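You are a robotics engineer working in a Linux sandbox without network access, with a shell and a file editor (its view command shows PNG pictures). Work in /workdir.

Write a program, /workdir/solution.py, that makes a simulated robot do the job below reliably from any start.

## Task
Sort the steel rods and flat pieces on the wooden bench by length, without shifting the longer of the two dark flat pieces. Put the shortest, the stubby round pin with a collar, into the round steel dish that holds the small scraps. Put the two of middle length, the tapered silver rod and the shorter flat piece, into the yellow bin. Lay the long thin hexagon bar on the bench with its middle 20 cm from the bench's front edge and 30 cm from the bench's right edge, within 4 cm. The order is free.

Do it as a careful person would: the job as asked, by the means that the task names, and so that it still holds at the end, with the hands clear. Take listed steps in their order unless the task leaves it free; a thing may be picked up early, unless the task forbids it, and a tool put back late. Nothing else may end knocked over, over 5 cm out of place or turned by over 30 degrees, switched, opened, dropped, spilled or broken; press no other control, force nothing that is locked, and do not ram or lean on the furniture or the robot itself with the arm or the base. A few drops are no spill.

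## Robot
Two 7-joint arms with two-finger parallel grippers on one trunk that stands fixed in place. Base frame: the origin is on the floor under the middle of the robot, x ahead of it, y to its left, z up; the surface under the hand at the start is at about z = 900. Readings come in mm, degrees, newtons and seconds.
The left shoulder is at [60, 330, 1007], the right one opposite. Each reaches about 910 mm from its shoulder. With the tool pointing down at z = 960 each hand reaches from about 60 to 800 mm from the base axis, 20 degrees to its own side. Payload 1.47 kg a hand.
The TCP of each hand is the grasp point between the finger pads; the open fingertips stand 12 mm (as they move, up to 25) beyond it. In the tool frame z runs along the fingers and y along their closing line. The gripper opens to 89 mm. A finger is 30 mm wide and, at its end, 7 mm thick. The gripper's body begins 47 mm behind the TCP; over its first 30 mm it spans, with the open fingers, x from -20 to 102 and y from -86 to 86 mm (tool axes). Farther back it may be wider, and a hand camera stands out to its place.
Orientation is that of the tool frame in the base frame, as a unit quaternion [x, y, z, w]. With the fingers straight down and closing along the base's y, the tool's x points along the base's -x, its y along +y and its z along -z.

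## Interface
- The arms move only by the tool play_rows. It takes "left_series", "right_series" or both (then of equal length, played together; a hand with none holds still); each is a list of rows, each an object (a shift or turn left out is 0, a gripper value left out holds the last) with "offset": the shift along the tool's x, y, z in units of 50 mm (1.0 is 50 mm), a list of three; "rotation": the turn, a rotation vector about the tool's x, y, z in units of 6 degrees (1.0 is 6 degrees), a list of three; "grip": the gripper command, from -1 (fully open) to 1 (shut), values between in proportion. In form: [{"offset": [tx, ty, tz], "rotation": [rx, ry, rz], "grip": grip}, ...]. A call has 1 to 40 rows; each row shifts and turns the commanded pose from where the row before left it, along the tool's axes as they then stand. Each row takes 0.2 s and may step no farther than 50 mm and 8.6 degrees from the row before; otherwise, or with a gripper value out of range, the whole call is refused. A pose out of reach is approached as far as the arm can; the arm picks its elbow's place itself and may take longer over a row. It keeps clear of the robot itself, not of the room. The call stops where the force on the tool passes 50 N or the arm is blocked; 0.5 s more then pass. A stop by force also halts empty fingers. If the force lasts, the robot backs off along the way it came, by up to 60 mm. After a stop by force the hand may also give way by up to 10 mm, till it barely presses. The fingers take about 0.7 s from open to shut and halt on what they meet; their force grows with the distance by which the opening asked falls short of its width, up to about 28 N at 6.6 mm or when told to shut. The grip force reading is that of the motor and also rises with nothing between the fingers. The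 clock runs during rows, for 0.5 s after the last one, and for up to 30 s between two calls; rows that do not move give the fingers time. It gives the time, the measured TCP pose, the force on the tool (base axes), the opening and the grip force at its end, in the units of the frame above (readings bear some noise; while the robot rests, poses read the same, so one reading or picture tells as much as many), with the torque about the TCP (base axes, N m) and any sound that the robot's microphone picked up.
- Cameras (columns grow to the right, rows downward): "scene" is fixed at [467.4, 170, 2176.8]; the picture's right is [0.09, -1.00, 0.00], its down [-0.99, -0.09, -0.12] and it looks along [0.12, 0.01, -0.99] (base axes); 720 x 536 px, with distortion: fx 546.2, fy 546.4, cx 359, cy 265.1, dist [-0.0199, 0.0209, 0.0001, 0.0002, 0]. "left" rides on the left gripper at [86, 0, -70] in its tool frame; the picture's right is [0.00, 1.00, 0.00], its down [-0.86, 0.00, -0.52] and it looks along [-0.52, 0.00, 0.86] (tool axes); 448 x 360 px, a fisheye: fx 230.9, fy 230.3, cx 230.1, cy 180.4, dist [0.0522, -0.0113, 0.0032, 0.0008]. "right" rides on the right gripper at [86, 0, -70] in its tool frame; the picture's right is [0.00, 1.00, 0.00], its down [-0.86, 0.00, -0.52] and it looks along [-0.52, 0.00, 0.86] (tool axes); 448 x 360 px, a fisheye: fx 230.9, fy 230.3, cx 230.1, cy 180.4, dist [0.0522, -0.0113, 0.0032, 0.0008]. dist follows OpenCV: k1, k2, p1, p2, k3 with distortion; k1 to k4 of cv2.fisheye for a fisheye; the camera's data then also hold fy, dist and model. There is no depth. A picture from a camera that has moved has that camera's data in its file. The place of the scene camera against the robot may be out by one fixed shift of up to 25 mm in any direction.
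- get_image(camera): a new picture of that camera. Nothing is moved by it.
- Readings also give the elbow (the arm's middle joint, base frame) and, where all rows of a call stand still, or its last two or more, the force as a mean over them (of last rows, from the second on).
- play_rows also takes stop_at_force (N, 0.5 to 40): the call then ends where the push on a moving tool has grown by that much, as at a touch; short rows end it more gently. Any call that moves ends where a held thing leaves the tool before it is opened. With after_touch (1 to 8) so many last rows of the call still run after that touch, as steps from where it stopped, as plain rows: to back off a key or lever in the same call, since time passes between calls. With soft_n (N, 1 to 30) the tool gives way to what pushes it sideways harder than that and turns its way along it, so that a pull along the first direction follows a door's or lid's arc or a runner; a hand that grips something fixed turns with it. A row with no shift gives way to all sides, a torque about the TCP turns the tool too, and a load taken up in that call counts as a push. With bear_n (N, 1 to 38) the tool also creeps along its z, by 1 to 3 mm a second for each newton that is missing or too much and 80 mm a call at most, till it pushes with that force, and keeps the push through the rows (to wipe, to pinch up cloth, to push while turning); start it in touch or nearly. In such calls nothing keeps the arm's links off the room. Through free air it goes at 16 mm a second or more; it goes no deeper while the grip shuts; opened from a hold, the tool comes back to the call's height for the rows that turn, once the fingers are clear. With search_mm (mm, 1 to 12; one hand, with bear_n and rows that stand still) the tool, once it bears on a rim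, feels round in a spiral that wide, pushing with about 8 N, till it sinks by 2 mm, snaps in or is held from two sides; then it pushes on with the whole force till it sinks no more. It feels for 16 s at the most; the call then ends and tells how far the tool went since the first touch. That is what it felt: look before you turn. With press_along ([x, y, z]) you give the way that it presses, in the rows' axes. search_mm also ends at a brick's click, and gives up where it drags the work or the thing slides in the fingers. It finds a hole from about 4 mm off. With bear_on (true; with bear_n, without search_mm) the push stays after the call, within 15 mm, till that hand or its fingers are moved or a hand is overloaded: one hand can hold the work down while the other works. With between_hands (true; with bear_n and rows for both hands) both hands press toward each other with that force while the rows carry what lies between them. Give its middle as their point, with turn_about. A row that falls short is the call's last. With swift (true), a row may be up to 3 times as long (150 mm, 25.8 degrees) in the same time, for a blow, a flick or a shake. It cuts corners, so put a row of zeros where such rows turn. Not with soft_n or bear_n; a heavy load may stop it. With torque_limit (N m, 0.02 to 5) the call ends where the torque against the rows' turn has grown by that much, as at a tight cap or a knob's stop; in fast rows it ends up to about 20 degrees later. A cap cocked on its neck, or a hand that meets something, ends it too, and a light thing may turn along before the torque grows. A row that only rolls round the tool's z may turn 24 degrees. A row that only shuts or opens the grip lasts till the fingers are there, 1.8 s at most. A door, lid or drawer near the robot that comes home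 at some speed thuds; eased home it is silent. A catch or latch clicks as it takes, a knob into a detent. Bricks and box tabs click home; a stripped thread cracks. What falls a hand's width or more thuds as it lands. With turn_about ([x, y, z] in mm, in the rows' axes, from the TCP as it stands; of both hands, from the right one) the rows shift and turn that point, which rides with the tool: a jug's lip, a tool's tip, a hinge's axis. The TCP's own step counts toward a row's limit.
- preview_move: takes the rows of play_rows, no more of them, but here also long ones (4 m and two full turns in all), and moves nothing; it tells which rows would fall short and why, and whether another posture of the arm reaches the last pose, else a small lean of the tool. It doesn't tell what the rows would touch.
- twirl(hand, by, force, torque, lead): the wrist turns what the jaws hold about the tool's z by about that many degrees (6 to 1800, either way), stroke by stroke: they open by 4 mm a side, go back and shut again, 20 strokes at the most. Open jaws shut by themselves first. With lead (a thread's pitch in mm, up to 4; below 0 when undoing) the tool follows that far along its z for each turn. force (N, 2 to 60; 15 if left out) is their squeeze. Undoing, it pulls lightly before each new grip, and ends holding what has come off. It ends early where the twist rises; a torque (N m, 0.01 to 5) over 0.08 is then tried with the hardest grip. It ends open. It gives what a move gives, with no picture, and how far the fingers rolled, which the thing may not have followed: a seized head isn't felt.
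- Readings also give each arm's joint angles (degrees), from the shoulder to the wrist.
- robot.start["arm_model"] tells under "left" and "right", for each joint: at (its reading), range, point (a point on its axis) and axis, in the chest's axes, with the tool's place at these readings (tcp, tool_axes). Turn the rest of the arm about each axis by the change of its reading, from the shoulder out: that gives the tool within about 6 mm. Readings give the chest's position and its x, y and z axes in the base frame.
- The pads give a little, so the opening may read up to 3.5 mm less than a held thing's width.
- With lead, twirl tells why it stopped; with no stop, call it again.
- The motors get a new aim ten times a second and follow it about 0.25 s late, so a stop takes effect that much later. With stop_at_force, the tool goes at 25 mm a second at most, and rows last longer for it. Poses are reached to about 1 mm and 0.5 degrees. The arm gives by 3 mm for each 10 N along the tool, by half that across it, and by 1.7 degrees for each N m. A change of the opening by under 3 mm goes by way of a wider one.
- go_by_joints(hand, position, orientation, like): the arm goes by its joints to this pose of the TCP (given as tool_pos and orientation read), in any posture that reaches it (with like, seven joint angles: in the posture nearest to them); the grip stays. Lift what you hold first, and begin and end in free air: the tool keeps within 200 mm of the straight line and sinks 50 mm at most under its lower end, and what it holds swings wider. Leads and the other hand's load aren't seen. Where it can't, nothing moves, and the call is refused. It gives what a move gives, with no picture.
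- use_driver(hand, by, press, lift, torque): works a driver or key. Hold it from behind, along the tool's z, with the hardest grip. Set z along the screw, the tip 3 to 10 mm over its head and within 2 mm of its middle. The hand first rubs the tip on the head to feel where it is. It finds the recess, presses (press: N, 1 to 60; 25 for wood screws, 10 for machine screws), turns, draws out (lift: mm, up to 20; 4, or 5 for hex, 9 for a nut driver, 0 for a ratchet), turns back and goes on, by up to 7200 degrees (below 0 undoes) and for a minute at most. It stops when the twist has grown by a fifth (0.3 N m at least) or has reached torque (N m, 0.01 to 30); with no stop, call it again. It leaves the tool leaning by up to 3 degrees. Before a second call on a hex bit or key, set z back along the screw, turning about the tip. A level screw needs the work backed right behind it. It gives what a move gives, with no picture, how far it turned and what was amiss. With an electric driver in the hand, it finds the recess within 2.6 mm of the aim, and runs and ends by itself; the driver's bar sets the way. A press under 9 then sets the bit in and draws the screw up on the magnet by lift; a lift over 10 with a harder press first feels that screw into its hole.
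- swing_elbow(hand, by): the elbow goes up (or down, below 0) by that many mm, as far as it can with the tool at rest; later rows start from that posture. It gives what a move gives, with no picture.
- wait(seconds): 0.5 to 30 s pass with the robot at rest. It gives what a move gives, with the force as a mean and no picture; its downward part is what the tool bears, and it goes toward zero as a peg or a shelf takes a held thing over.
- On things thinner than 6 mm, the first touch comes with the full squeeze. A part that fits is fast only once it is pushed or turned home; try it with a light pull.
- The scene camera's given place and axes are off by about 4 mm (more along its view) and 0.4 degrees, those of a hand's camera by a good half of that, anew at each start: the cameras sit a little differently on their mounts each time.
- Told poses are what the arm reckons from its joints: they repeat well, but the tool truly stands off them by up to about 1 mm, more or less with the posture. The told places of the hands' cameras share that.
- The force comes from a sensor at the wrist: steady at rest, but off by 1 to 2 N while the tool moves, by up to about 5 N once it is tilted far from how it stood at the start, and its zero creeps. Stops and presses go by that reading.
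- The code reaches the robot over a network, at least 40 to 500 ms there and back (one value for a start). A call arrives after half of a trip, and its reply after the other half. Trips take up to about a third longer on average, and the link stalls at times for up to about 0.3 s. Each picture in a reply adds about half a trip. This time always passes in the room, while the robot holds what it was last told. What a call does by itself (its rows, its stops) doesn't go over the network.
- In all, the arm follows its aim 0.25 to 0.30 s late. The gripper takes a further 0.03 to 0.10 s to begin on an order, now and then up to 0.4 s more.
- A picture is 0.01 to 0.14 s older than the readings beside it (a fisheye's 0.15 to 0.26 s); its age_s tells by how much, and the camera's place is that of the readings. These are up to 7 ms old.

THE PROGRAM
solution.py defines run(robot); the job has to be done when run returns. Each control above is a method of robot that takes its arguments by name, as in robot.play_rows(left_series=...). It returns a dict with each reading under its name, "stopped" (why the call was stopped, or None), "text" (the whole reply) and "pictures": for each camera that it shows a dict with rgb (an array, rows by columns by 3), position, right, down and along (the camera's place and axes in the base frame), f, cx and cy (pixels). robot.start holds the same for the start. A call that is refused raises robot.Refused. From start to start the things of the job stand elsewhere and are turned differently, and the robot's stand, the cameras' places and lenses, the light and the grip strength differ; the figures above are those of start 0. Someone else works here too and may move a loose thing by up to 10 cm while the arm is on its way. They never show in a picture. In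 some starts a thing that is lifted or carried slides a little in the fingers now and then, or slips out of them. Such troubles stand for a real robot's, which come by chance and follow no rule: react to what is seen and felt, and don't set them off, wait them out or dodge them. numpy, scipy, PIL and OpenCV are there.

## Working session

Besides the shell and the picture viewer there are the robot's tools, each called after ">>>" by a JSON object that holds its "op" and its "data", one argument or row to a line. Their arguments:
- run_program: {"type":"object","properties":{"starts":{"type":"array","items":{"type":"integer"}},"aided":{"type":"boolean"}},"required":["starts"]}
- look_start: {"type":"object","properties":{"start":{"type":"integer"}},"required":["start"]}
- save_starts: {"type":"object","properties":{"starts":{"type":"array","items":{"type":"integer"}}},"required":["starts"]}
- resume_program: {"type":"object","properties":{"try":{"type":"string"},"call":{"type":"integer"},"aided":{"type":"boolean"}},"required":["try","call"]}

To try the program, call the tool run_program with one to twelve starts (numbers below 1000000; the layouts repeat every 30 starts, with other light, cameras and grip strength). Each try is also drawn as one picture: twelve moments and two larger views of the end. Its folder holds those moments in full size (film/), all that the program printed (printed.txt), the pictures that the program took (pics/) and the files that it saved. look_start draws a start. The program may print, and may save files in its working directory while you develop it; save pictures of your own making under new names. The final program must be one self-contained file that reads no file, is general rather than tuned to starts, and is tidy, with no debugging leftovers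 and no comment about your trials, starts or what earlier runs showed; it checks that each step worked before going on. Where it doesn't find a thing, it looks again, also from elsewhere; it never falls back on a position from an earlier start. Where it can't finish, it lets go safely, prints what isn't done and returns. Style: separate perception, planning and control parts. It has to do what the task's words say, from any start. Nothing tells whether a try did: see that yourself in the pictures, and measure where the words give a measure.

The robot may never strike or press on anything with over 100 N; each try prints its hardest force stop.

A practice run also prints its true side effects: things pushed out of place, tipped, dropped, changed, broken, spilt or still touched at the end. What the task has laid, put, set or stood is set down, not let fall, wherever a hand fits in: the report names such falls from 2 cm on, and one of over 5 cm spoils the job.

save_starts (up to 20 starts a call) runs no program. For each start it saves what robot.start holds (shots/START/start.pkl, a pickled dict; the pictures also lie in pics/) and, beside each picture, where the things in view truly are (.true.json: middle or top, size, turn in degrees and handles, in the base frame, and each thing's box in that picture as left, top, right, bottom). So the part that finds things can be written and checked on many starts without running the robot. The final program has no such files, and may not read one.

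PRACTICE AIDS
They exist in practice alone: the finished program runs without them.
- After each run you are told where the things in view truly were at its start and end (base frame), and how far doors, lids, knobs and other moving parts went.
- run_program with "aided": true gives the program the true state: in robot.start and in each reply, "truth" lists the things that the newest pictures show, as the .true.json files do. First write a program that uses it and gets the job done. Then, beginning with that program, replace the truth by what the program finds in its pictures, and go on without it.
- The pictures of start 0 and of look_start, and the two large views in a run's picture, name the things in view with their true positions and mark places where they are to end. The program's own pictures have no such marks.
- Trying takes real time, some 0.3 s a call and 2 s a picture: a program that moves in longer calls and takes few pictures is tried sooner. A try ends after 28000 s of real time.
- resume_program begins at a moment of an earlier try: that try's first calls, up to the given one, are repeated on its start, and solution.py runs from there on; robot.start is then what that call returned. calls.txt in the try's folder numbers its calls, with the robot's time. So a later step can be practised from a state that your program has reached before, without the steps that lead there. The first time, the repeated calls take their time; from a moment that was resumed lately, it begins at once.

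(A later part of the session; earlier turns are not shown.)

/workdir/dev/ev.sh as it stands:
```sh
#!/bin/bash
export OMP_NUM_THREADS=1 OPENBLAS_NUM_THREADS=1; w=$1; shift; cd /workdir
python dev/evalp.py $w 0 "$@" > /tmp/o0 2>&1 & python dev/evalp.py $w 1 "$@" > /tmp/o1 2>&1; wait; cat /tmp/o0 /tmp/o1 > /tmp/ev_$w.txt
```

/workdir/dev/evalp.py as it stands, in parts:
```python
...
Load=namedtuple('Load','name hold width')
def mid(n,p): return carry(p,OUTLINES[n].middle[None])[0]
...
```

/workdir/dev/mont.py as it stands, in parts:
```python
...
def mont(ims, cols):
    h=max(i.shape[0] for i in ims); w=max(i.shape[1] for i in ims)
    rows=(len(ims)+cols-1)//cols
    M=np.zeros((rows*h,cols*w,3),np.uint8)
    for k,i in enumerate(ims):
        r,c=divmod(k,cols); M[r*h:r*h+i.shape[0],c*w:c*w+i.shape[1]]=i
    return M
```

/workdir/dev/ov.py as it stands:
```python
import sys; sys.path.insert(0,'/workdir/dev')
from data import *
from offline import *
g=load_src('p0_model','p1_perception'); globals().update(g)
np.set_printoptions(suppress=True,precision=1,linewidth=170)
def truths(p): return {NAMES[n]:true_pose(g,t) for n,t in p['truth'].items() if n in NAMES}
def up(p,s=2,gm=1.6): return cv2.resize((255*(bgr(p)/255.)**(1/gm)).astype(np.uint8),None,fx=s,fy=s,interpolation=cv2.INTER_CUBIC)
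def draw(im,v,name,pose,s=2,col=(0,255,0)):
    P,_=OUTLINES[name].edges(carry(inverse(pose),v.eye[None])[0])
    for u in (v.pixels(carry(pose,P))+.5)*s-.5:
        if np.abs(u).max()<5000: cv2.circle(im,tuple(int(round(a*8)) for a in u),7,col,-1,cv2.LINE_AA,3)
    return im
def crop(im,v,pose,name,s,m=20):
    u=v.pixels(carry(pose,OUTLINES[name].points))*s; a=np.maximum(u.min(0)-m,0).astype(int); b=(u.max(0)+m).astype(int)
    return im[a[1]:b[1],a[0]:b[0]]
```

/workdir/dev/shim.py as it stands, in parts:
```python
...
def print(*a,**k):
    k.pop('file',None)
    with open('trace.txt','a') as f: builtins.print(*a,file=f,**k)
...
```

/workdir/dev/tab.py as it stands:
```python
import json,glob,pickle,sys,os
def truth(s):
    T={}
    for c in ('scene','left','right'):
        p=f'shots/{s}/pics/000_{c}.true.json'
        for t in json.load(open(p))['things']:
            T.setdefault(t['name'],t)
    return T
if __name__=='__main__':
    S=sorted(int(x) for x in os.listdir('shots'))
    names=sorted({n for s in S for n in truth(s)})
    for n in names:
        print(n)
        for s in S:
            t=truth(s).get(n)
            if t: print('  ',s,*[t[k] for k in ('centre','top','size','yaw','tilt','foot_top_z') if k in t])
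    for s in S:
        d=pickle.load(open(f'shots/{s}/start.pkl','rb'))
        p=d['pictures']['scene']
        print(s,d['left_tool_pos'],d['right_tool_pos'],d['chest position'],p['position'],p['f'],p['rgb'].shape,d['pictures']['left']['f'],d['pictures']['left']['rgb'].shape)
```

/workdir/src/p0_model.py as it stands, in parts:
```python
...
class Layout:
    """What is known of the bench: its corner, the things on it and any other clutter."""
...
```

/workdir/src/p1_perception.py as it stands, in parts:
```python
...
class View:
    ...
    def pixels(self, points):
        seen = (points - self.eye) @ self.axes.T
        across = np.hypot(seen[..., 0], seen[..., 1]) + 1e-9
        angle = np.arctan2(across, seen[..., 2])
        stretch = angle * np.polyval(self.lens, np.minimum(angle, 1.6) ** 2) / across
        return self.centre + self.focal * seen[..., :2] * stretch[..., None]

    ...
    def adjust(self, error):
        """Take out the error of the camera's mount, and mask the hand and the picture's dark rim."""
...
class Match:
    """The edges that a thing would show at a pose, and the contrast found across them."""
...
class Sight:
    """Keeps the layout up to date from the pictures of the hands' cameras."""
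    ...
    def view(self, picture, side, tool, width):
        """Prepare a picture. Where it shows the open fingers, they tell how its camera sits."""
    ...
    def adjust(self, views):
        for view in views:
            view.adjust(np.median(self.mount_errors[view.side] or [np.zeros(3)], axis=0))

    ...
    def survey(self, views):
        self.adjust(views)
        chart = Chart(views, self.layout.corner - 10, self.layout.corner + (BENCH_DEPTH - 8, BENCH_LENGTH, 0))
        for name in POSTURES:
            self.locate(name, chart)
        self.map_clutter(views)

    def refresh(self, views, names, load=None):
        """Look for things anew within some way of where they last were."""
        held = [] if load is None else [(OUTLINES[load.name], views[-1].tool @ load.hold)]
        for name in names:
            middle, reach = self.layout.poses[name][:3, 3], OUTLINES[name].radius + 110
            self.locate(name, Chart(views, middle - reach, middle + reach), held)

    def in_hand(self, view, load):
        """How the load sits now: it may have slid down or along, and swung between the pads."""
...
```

```bash
cd /workdir; cat > dev/seefit.py <<'EOF'
"""seefit.py RUN INDEX NAME: runs the survey and shows the fitted outline and the truth in each view."""
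import sys; sys.path.insert(0,'/workdir/dev')
from evalp import *
r,i,n=sys.argv[1],int(sys.argv[2]),globals()[sys.argv[3]]
lg=log(r); L=Layout(); S=Sight(L)
for a in lg[1]['views']: S.view(*a)
e=lg[i]; vs=[S.view(*a) for a in e['views']]; L.corner=e['corner']; L.poses=dict(e['before'])
T={}
for a in e['views']: T.update(truths(a[0])); 
print([ (t['name'],t['centre'],t['yaw'],t['tilt']) for a in e['views'] for k,t in a[0]['truth'].items() if NAMES.get(k)==n][:1])
if e['what']=='survey': S.survey(vs)
else: S.refresh(vs,[n])
ims=[]
for pose,col in ((L.poses.get(n),(0,255,0)),(T.get(n),None)):
    if pose is None: continue
    for v,a in zip(vs,e['views']):
        u=v.pixels(mid(n,pose)[None])[0]
        if 20<u[0]<430 and 20<u[1]<340:
            im=up(a[0],4)
            if col: draw(im,v,n,pose,4,col)
            im=cv2.copyMakeBorder(im,200,200,200,200,0); c=(u*4).astype(int)+200
            ims.append(im[c[1]-170:c[1]+170,c[0]-170:c[0]+170])
cv2.imwrite(sys.argv[4] if len(sys.argv)>4 else '/workdir/v/fit.png',mont(ims,5))
EOF
cat dev/mont.py; export OMP_NUM_THREADS=1; python dev/seefit.py 008_start10 4 PIN v/fit.png & python dev/seefit.py 007_start1 12 PIN v/fit2.png; wait
```

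```text
import cv2, numpy as np, sys
def mont(ims, cols):
    h=max(i.shape[0] for i in ims); w=max(i.shape[1] for i in ims)
    rows=(len(ims)+cols-1)//cols
    M=np.zeros((rows*h,cols*w,3),np.uint8)
    for k,i in enumerate(ims):
        r,c=divmod(k,cols); M[r*h:r*h+i.shape[0],c*w:c*w+i.shape[1]]=i
    return M
[('locating pin', [463.0, 324.0, 920.0], -58.0, 92)]
[('locating pin', [735.0, 80.0, 942.0], -96.0, 67)]
```

View /workdir/v/fit.png

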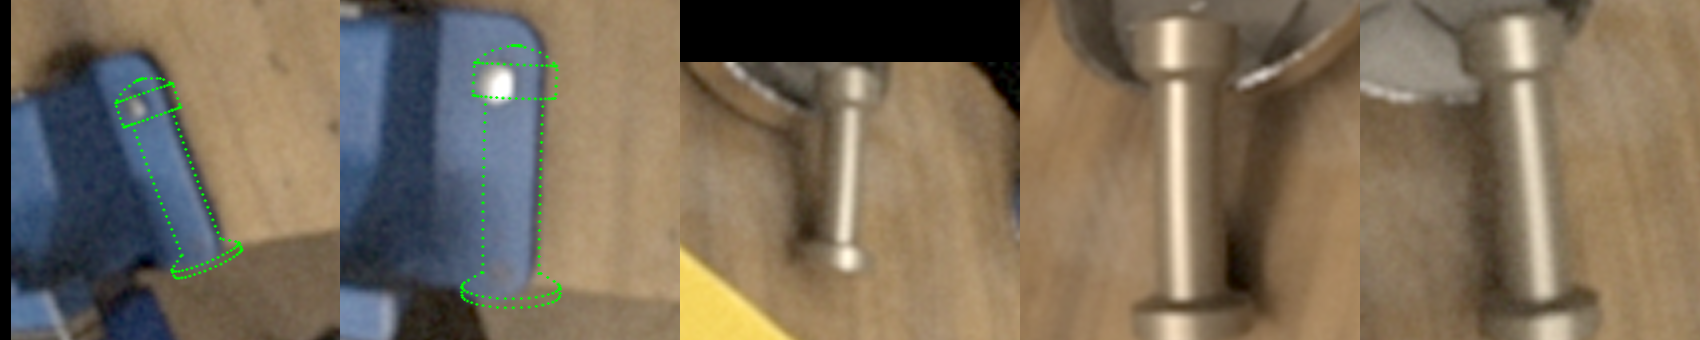

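View /workdir/v/fit2.png

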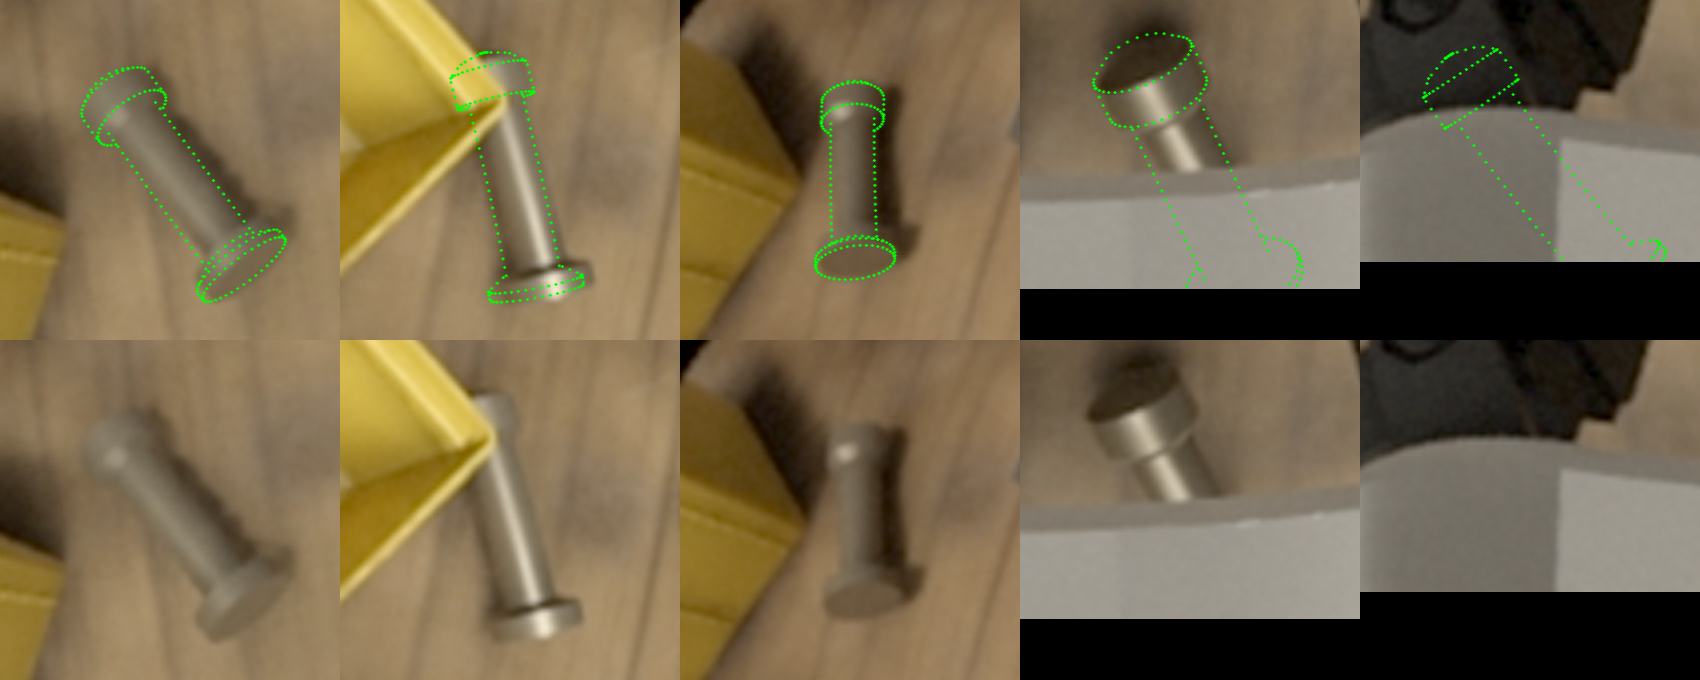

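```bash
cd /workdir; cat > /tmp/a.py <<'EOF'
import sys; sys.path.insert(0,'/workdir/dev')
from evalp import *
from tab import truth
for s in range(30):
    T=truth(s); t=T['fitting bench top']['top']; c=np.array([t[0]-325,t[1]-630,900])
    print(s,c[:2],*[f"{k[:5]} {(np.array(T[k]['centre'])-c)[:2].astype(int)} {T[k]['yaw']:.0f}" for k in ('offcut bin','scrap dish','locating pin','drift pin','hexagon bar') if k in T])
print(T['locating pin'])
ims=[]
for r in ('006_start0','007_start2','008_start11','008_start13','008_start14'):
    lg=log(r); L=Layout(); S=Sight(L)
    for a in lg[1]['views']: S.view(*a)
    k=0
    for e in lg:
        if e['what']=='refresh' and PIN in e['args'][0] and k<3:
            a=e['views'][0]; v=S.view(*a); T=truths(a[0])
            if PIN not in T: continue
            k+=1
            if k==3: continue
            m=fit(OUTLINES[PIN],T[PIN],T[PIN],STANDING,[v])
            im=up(a[0],4); draw(im,v,PIN,m.pose,4); u=v.pixels(mid(PIN,m.pose)[None])[0]
            im=cv2.copyMakeBorder(im,400,400,400,400,0); c=(u*4).astype(int)+400
            ims.append(im[c[1]-400:c[1]+400,c[0]-190:c[0]+190]); print(r,m.support)
cv2.imwrite('v/fit.png',mont(ims,5))
EOF
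python /tmp/a.py; time dev/ev.sh h 006 007_start2 007_start4 007_start6 008_start11 008_start13 008_start14 008_start8 008_start9; cat /tmp/ev_h.txt | cut -c1-150
```

```text
0 [ 300. -550.] offcu [ 261 1158] 148 scrap [566 863] -173 locat [265 830] 102 drift [ 20 925] 87 hexag [201 417] -158
1 [ 250. -550.] offcu [ 152 1059] -123 scrap [481 815] -93 locat [134 866] -65 drift [349 871] 100 hexag [220 510] 180
2 [ 400. -650.] offcu [ 169 1012] 2 scrap [510 796] 163 locat [327 788] 7 drift [150 720] -90 hexag [220 510] 180
3 [ 150. -600.] offcu [ 193 1110] 83 scrap [534 810] 81 locat [399 625] -20 drift [ 96 854] -71 hexag [220 510] 180
4 [ 350. -650.] offcu [ 211 1080] 73 scrap [480 771] 87 locat [215 934] 94 drift [ 69 833] -115 hexag [220 510] -180
5 [ 250. -600.] offcu [ 198 1094] -77 scrap [534 780] -112 locat [324 893] 157 drift [ 48 837] -58 hexag [220 510] -180
6 [ 200. -550.] offcu [ 208 1091] 98 scrap [573 782] -122 locat [251 884] 24 drift [151 846] -84 hexag [220 510] 180
7 [ 300. -600.] offcu [ 252 1033] 173 scrap [545 822] 85 locat [386 997] -174 drift [ 46 910] 114 hexag [220 510] 180
8 [ 200. -700.] offcu [ 192 1182] -3 scrap [529 836] 155 locat [342 962] -180 drift [ 99 863] -37 hexag [220 510] -180
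9 [ 350. -600.] offcu [ 175 1080] 151 scrap [559 763] 153 locat [410 870] 67 drift [ 80 579] -176 hexag [245 394] -48
10 [ 300. -750.] offcu [ 232 1021] 154 scrap [536 853] 83 locat [396 829] -128 drift [ 27 971] 101 hexag [220 510] 180
11 [ 350. -600.] offcu [ 245 1181] -169 scrap [549 843] -83 locat [361 948] -38 drift [ 17 891] 93 hexag [220 510] 180
12 [ 200. -650.] offcu [269 949] -92 scrap [510 810] 180 locat [350 820] 180 drift [150 720] -90 hexag [220 510] 180
13 [ 200. -550.] offcu [ 181 1102] 175 scrap [571 828] 13 locat [445 684] 71 drift [135 778] -5 hexag [220 510] 180
14 [ 200. -600.] offcu [ 265 1037] 33 scrap [555 784] 44 locat [318 781] 78 drift [ 19 788] 93 hexag [220 510] -180
15 [ 200. -700.] offcu [ 186 1165] 35 scrap [542 766] -134 locat [390 839] -77 drift [176 825] -167 hexag [220 510] 180
16 [ 300. -600.] offcu [ 138 1026] -35 scrap [565 789] -32 locat [410 657] -84 drift [153 821] 10 hexag [220 510] -180
17 [ 250. -600.] offcu [ 207 1005] 22 scrap [500 830] -132 locat [357 848] -86 drift [150 720] -90 hexag [220 510] -180
18 [ 350. -600.] offcu [ 114 1048] 160 scrap [439 846] -119 locat [429 698] 81 drift [121 766] -7 hexag [220 510] -180
19 [ 250. -700.] offcu [ 238 1078] 53 scrap [539 818] 154 locat [254 903] -83 drift [ 80 808] 1 hexag [220 510] -180
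20 [ 200. -600.] offcu [ 181 1115] 38 scrap [535 740] -174 locat [363 844] 101 drift [210 899] 149 hexag [220 510] -180
21 [ 250. -650.] offcu [ 235 1014] 49 scrap [547 780] -163 locat [408 820] -68 drift [180 823] 0 hexag [220 510] 180
22 [ 300. -600.] offcu [ 255 1118] 11 scrap [553 774] -133 locat [227 923] 11 drift [ 45 841] 88 hexag [220 510] 180
23 [ 400. -650.] offcu [ 181 1082] -37 scrap [533 846] 179 locat [369 802] 86 drift [104 561] 179 hexag [220 510] 180
24 [ 200. -600.] offcu [ 232 1196] -92 scrap [556 753] -108 locat [389 873] 177 drift [274 979] 46 hexag [220 510] 180
25 [ 300. -600.] offcu [ 255 1074] -148 scrap [548 788] -40 locat [396 618] -98 drift [299 869] 8 hexag [211 413] 91
26 [ 300. -600.] offcu [  85 1093] 174 scrap [475 746] 178 locat [509 926] 4 drift [328 871] 91 hexag [220 510] 180
27 [ 350. -750.] offcu [ 263 1039] 25 scrap [551 807] 109 locat [297 852] 73 drift [ 81 556] -177 hexag [220 510] 180
28 [ 250. -650.] offcu [ 304 1043] 177 scrap [552 842] -98 locat [240 870] 101 drift [150 720] -90 hexag [217 417] -153
29 [ 250. -550.] offcu [ 257 1068] -124 scrap [540 774] 88 locat [414 875] -94 drift [121 825] -61 hexag [220 510] 180
{'name': 'locating pin', 'centre': [664.0, 325.0, 955.0], 'size': [44.0, 44.0, 110.0], 'yaw': -94.0, 'tilt': 0, 'foot_top_z': [900.0, 1010.0], 'box': [491, 281, 520, 313]}
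006_start0 0.758135166486686
006_start0 0.5902982436652198
007_start2 0.754061831588057
007_start2 0.761077558021364
008_start11 0.8149680901151951
008_start11 0.41813175452913603
008_start13 0.7641518110030057
008_start13 0.8278800258689683
008_start14 0.7697715348933154
008_start14 0.7838528898389284
006_start0 corner err [0. 3. 0.]
006_start0 3 hand collared  0.6s merit 117 err [ 1.  -0.2 -1.1] tilt 0 0.2 
006_start0 5 hand collared  0.7s merit 108 err [ 0.3  0.1 -0.9] tilt 0 0.7 
006_start0 11 hand shorter f 0.1s merit 300 err [ 1.2 -2.1  1.9] tilt 3 2.3 
006_start0 13 hand shorter f 0.1s merit 322 err [-0.8 -1.1  1.1] tilt 20 20.5 
006_start0 17 hand tapered r 0.2s merit 248 err [-6.1 -1.3  9. ] tilt 0 2.3 BAD
006_start0 19 hand tapered r 0.2s merit 226 err [-1.7 -1.   1.6] tilt 0 1.1 
006_start0 23 hand hexagon b 0.2s merit 245 err [0.3 0.8 1.2] tilt 0 0.5 
006_start0 25 hand hexagon b 0.2s merit 284 err [-0.3 -0.7 -0.3] tilt 1 0.7 
007_start4 corner err [-2.  4.  0.]
007_start4 4 hand collared  0.6s merit 107 err [ 0.1 -0.  -1.3] tilt 0 0.1 
007_start4 6 hand collared  0.6s merit 103 err [ 0.4  0.5 -1.2] tilt 0 0.8 
007_start4 14 hand shorter f 0.1s merit 226 err [7.2 1.2 8.5] tilt 3 1.9 BAD
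007_start4 16 hand shorter f 0.1s merit 233 err [4.3 0.  5.4] tilt 20 26.6 BAD
007_start4 21 hand tapered r 0.2s merit 103 err [-1.   0.7  2.9] tilt 0 1.5 
007_start4 23 hand tapered r 0.2s merit 245 err [-3.8  0.2  5.5] tilt 0 1.2 BAD
007_start4 28 hand hexagon b 0.2s merit 158 err [7.9 0.5 1.2] tilt 0 0.1 BAD
007_start4 30 hand hexagon b 0.2s merit 395 err [ 0.3 -0.4 -1.1] tilt 0 1.5 
008_start11 corner err [-2.  2.  0.]
008_start11 4 hand collared  0.6s merit 116 err [ 0.5  0.5 -3.8] tilt 0 0.6 
008_start11 6 hand collared  0.6s merit 118 err [ 1.4 -0.3 -3.5] tilt 0 0.7 
008_start11 11 hand shorter f 0.1s merit 282 err [-1.3  2.   0.1] tilt 3 2.3 
008_start11 13 hand shorter f 0.1s merit 217 err [6.  1.  0.9] tilt 22 21.9 BAD
008_start11 18 hand tapered r 0.2s merit 231 err [ 0.1  1.  -0.3] tilt 0 2.2 
008_start11 20 hand tapered r 0.2s merit 220 err [-1.4  1.2  4. ] tilt 0 1.3 BAD
008_start11 25 hand hexagon b 0.2s merit 144 err [-0.2  0.2  0.7] tilt 0 2.0 
008_start11 27 hand hexagon b 0.2s merit 277 err [0.3 0.4 1.5] tilt 1 0.3 
008_start14 corner err [4. 2. 0.]
008_start14 4 hand collared  0.6s merit 112 err [ 0.5 -0.2  0.5] tilt 0 0.3 
008_start14 6 hand collared  0.6s merit 90 err [ 1.3 -0.5  0.2] tilt 0 0.9 
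008_start14 11 hand shorter f 0.1s merit 289 err [ 1.  -3.7  5.6] tilt 4 0.5 BAD
008_start14 13 hand shorter f 0.1s merit 309 err [ 1.3 -2.1  5.7] tilt 21 23.2 BAD
008_start14 21 hand tapered r 0.2s merit 203 err [-7.3 -0.4  9.1] tilt 0 2.6 BAD
008_start14 23 hand tapered r 0.2s merit 207 err [-5.6 -2.4  5.7] tilt 0 1.6 BAD
008_start14 28 hand hexagon b 0.2s merit 160 err [ 0.1 -0.4  1.3] tilt 0 0.4 
008_start14 30 hand hexagon b 0.2s merit 379 err [0.6 0.1 2.2] tilt 0 1.5 
008_start9 corner err [1. 2. 0.]
008_start9 4 hand collared  0.6s merit 37 err [ 1.9 -0.7 -0.5] tilt 13 12.8 
008_start9 6 hand collared  0.6s merit 0 err [ 3.9  0.1 -7. ] tilt 21 0.2 BAD
008_start9 12 hand shorter f 0.1s merit 303 err [-1.9  0.4  4.1] tilt 3 1.7 BAD
008_start9 14 hand shorter f 0.1s merit 304 err [1.4 1.  3. ] tilt 22 23.2 
008_start9 19 hand tapered r 0.2s merit 75 err [-9.1  1.6 10.2] tilt 0 1.8 BAD
008_start9 21 hand tapered r 0.2s merit 236 err [-4.9  2.1  6.4] tilt 0 0.8 BAD
008_start9 26 hand hexagon b 0.2s merit 377 err [0.2 1.2 2.8] tilt 0 1.5 
008_start9 28 hand hexagon b 0.2s merit 398 err [-0.1  0.2  1.3] tilt 0 0.5 
007_start2 corner err [-4.  1.  0.]
007_start2 4 hand collared  0.6s merit 98 err [ 0.5 -0.4 -0.6] tilt 0 0.3 
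007_start2 6 hand collared  0.7s merit 71 err [ 0.7  0.2 -0.7] tilt 0 0.2 
007_start2 11 hand shorter f 0.1s merit 275 err [-1.   2.5  7.6] tilt 4 0.5 BAD
007_start2 13 hand shorter f 0.1s merit 257 err [-0.1  2.3  3.3] tilt 20 20.6 BAD
007_start2 18 hand tapered r 0.2s merit 153 err [-5.6  1.5 11. ] tilt 0 3.2 BAD
007_start2 20 hand tapered r 0.2s merit 181 err [-3.4  2.5  7.2] tilt 0 1.3 BAD
007_start2 25 hand hexagon b 0.2s merit 213 err [ 0.9 -0.5 -0.4] tilt 0 0.1 
007_start2 27 hand hexagon b 0.2s merit 337 err [ 0.2  0.5 -0.2] tilt 1 1.1 
007_start6 corner err [4. 3. 0.]
007_start6 4 hand collared  0.6s merit 114 err [ 0.1 -0.3 -0.2] tilt 0 0.4 
007_start6 6 hand collared  0.6s merit 95 err [ 0.4 -0.3 -0.8] tilt 0 0.8 
007_start6 11 hand shorter f 0.1s merit 306 err [-1.9 -0.5  2.3] tilt 4 3.0 
007_start6 16 hand shorter f 0.1s merit 296 err [-0.2 -1.7  1.3] tilt 0 0.2 
007_start6 18 hand shorter f 0.1s merit 303 err [-2.6 -0.1  2.2] tilt 20 20.1 
007_start6 23 hand tapered r 0.2s merit 229 err [-7.5 -1.9  8.3] tilt 0 2.2 BAD
007_start6 25 hand tapered r 0.2s merit 213 err [-2.1  0.7  3.6] tilt 0 0.8 BAD
007_start6 30 hand hexagon b 0.2s merit 152 err [ 0.5 -0.1 -0.1] tilt 0 0.3 
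007_start6 32 hand hexagon b 0.2s merit 326 err [ 0.8 -1.   0.3] tilt 0 0.4 
008_start13 corner err [7. 6. 0.]
008_start13 4 hand collared  0.6s merit 120 err [-0.2  0.5 -0.1] tilt 0 1.0 
008_start13 6 hand collared  0.6s merit 108 err [-0.6  0.6 -0.2] tilt 0 1.7 
008_start13 11 hand shorter f 0.1s merit 306 err [1.3 1.5 5.7] tilt 4 2.0 BAD
008_start13 13 hand shorter f 0.1s merit 295 err [ 0.4 -2.1  3.3] tilt 22 22.5 
008_start13 18 hand tapered r 0.2s merit 146 err [-0.7 -0.7  0.9] tilt 0 1.7 
008_start13 20 hand tapered r 0.2s merit 216 err [-0.2  0.5  8.3] tilt 0 1.6 BAD
008_start13 25 hand hexagon b 0.2s merit 148 err [ 1.4 -0.7  5. ] tilt 0 1.3 BAD
008_start13 27 hand hexagon b 0.2s merit 272 err [ 0.8 -0.1  5.2] tilt 0 1.3 BAD
008_start8 corner err [1. 6. 0.]
008_start8 4 hand collared  0.6s merit 65 err [ 2.2 -1.6 -1.8] tilt 0 0.3 
008_start8 6 hand collared  0.6s merit 45 err [ 1.3 -0.9 -0.7] tilt 0 0.2 
008_start8 11 hand shorter f 0.1s merit 313 err [2.4 0.1 0.7] tilt 4 3.3 
008_start8 13 hand shorter f 0.2s merit 266 err [1.7 0.1 2.3] tilt 22 22.4 
008_start8 18 hand tapered r 0.2s merit 193 err [ 0.7  0.4 -0.9] tilt 0 1.2 
008_start8 20 hand tapered r 0.2s merit 207 err [-5.1 -1.7  5.8] tilt 0 1.3 BAD
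008_start8 31 hand hexagon b 0.2s merit 157 err [ 0.1 -1.1  1.1] tilt 0 0.5 
008_start8 33 hand hexagon b 0.2s merit 325 err [ 0.3 -1.8  1.4] tilt 0 1.7 
real	0m15.275s
user	0m26.174s
sys	0m1.467s
```

View /workdir/v/fit.png

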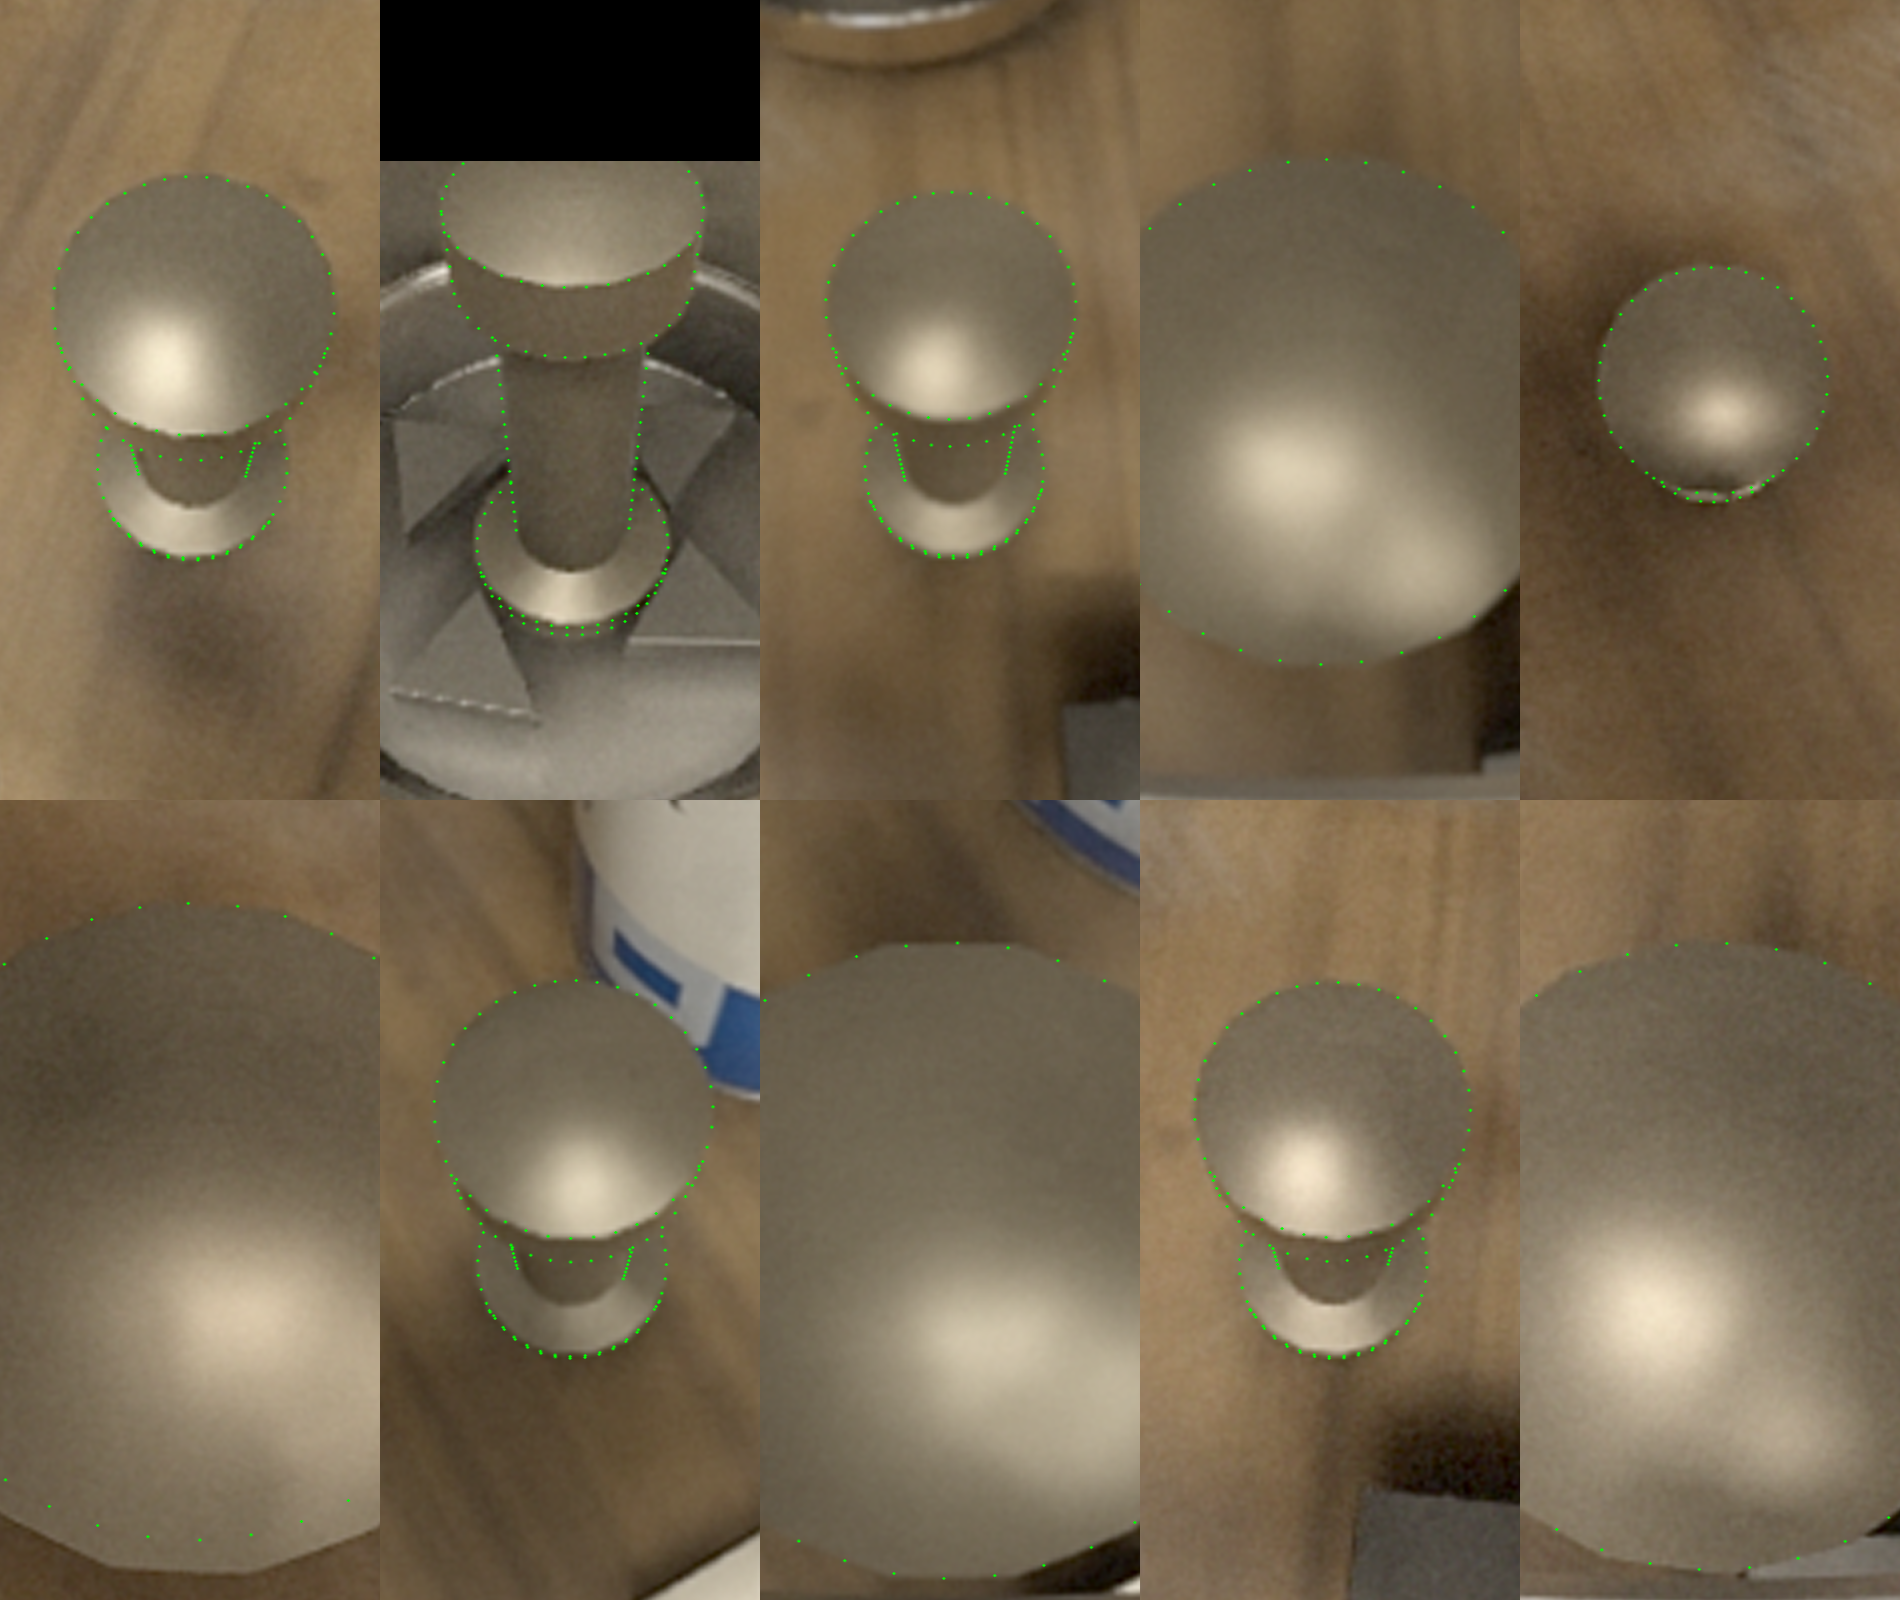

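```bash
cd /workdir; cat > dev/seehand.py <<'EOF'
"""seehand.py RUN:INDEX ...: in-hand fit (green) beside the truth (red)."""
import sys; sys.path.insert(0,'/workdir/dev')
from evalp import *
ims=[]
for x in sys.argv[1:]:
    r,i=x.split(':'); lg=log(r); L=Layout(); S=Sight(L)
    for a in lg[1]['views']: S.view(*a)
    e=lg[int(i)]; a=e['views'][0]; v=S.view(*a); ld=Load(*e['args'][0]); T=truths(a[0]); n=ld.name
    new=S.in_hand(v,ld)
    if isinstance(new,tuple) and not hasattr(new,'hold'): new=new[0]
    for pose,col in ((a[2]@new.hold,(0,255,0)),(T.get(n),(0,0,255))):
        im=up(a[0],2)
        if pose is not None: draw(im,v,n,pose,2,col); print(x,Match(OUTLINES[n],pose,[v]).support,Match(OUTLINES[n],pose,[v]).length)
        ims.append(im[:,260:660])
cv2.imwrite('/workdir/v/fit.png',mont(ims,4))
EOF
python dev/seehand.py 006_start0:17 007_start2:18 007_start4:14 007_start2:11
```

```text
006_start0:17 0.7498027485282079 750.5983914982874
006_start0:17 0.39422347982188516 682.324316864601
007_start2:18 0.6314012946097437 739.7092317009419
007_start2:18 0.3091364013326084 702.4382898315473
007_start4:14 0.8013526269755595 615.5530937004532
007_start4:14 0.31884142330760357 529.2528440978764
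007_start2:11 0.8861437551624775 599.4481005047394
007_start2:11 0.14753349069044824 536.7270483056889
```

View /workdir/v/fit.png

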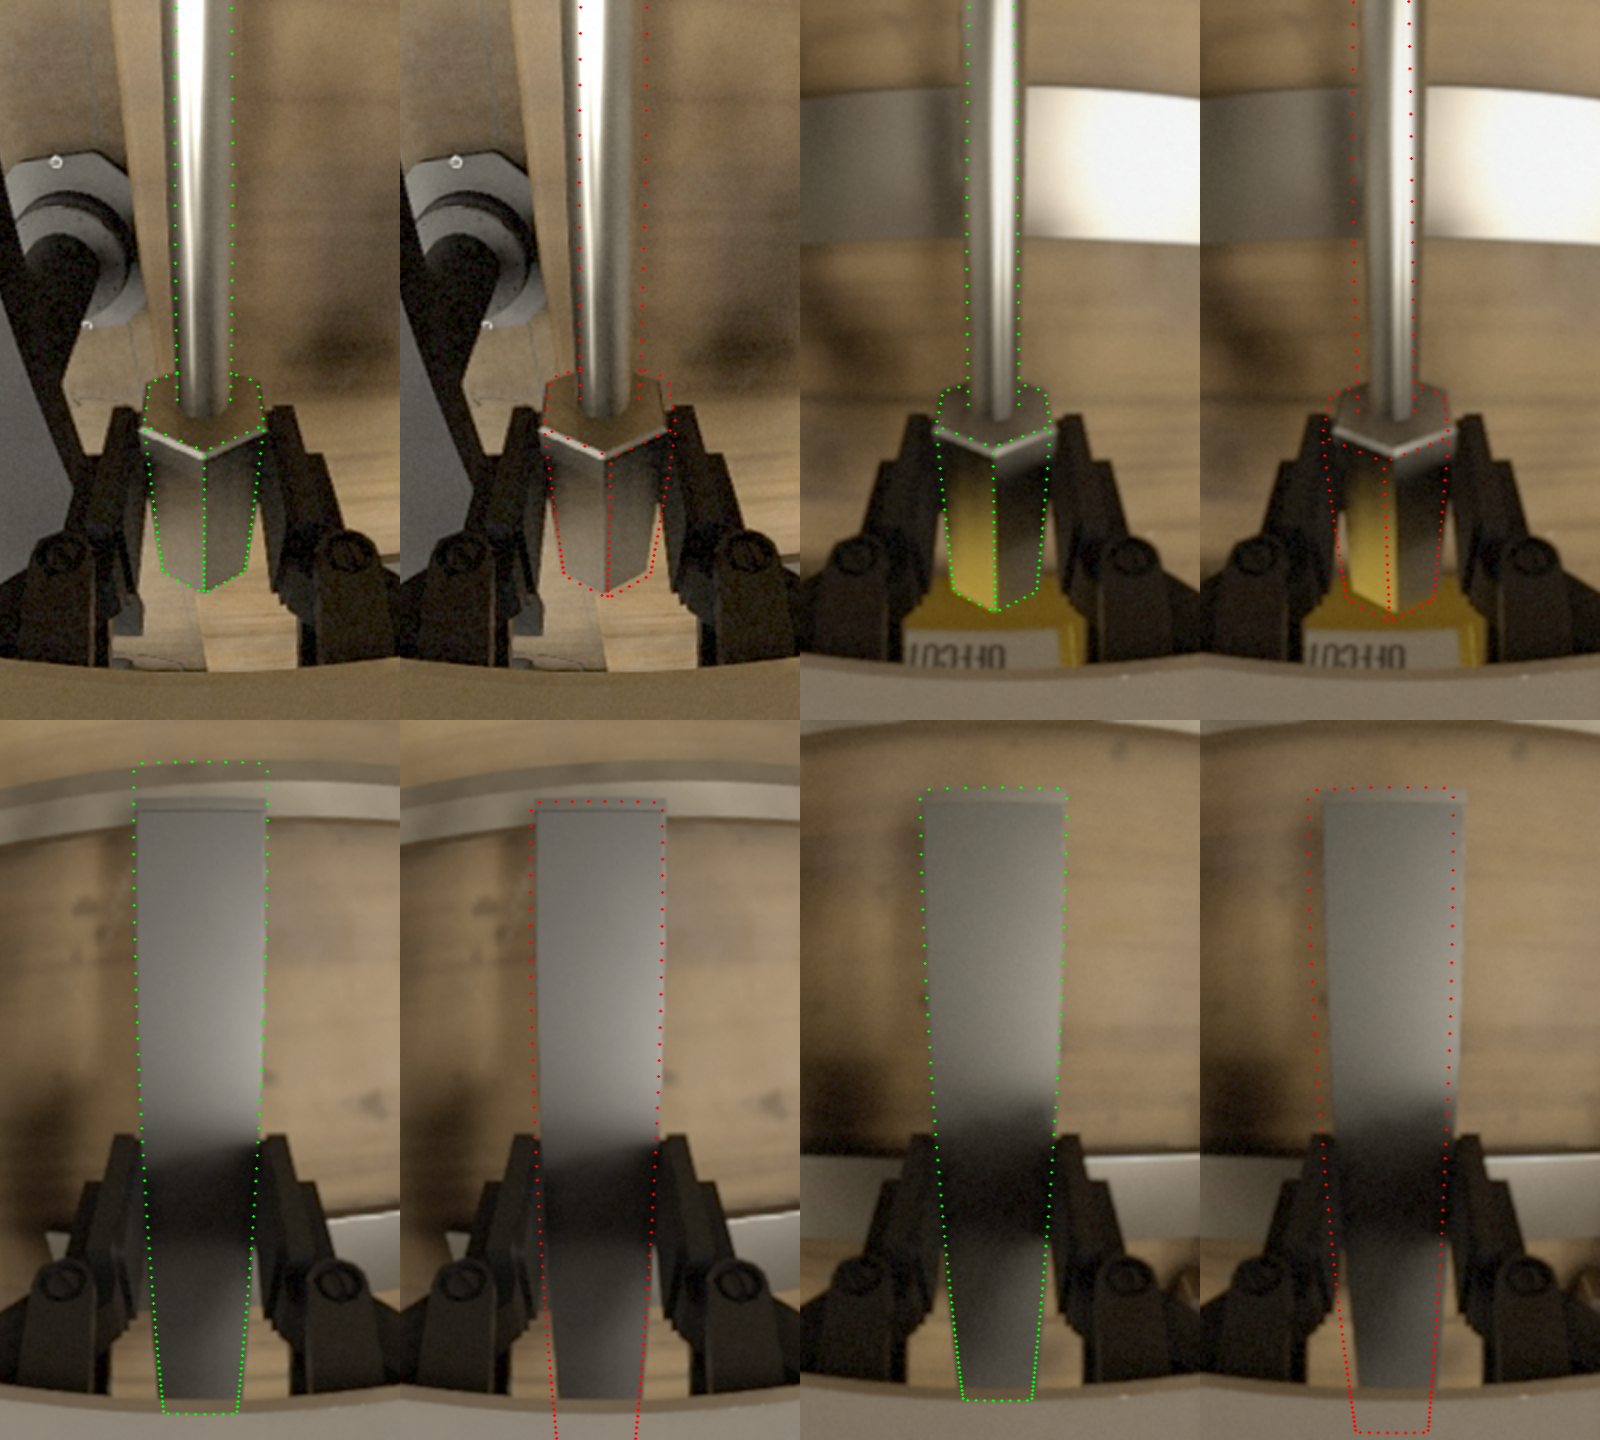

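```bash
cd /workdir; cat > /tmp/a.py <<'EOF'
import sys; sys.path.insert(0,'/workdir/dev')
from evalp import *
ims=[]
for r in ('008_start8','008_start13'):
    lg=log(r); L=Layout(); S=Sight(L); vs=[S.view(*a) for a in lg[1]['views']]; S.adjust(vs)
    T={}
    for a in lg[1]['views']: T.update(truths(a[0]))
    for k in (0,1,6,7):
        a=lg[1]['views'][k]; im=up(a[0],1); 
        if k in(1,6): 
            im=up(a[0],2); im2=im.copy(); draw(im2,vs[k],BIN,T[BIN],2); ims+=[im2]
cv2.imwrite('v/fit.png',mont(ims,2))
EOF
python /tmp/a.py
```

```text
(no output)
```

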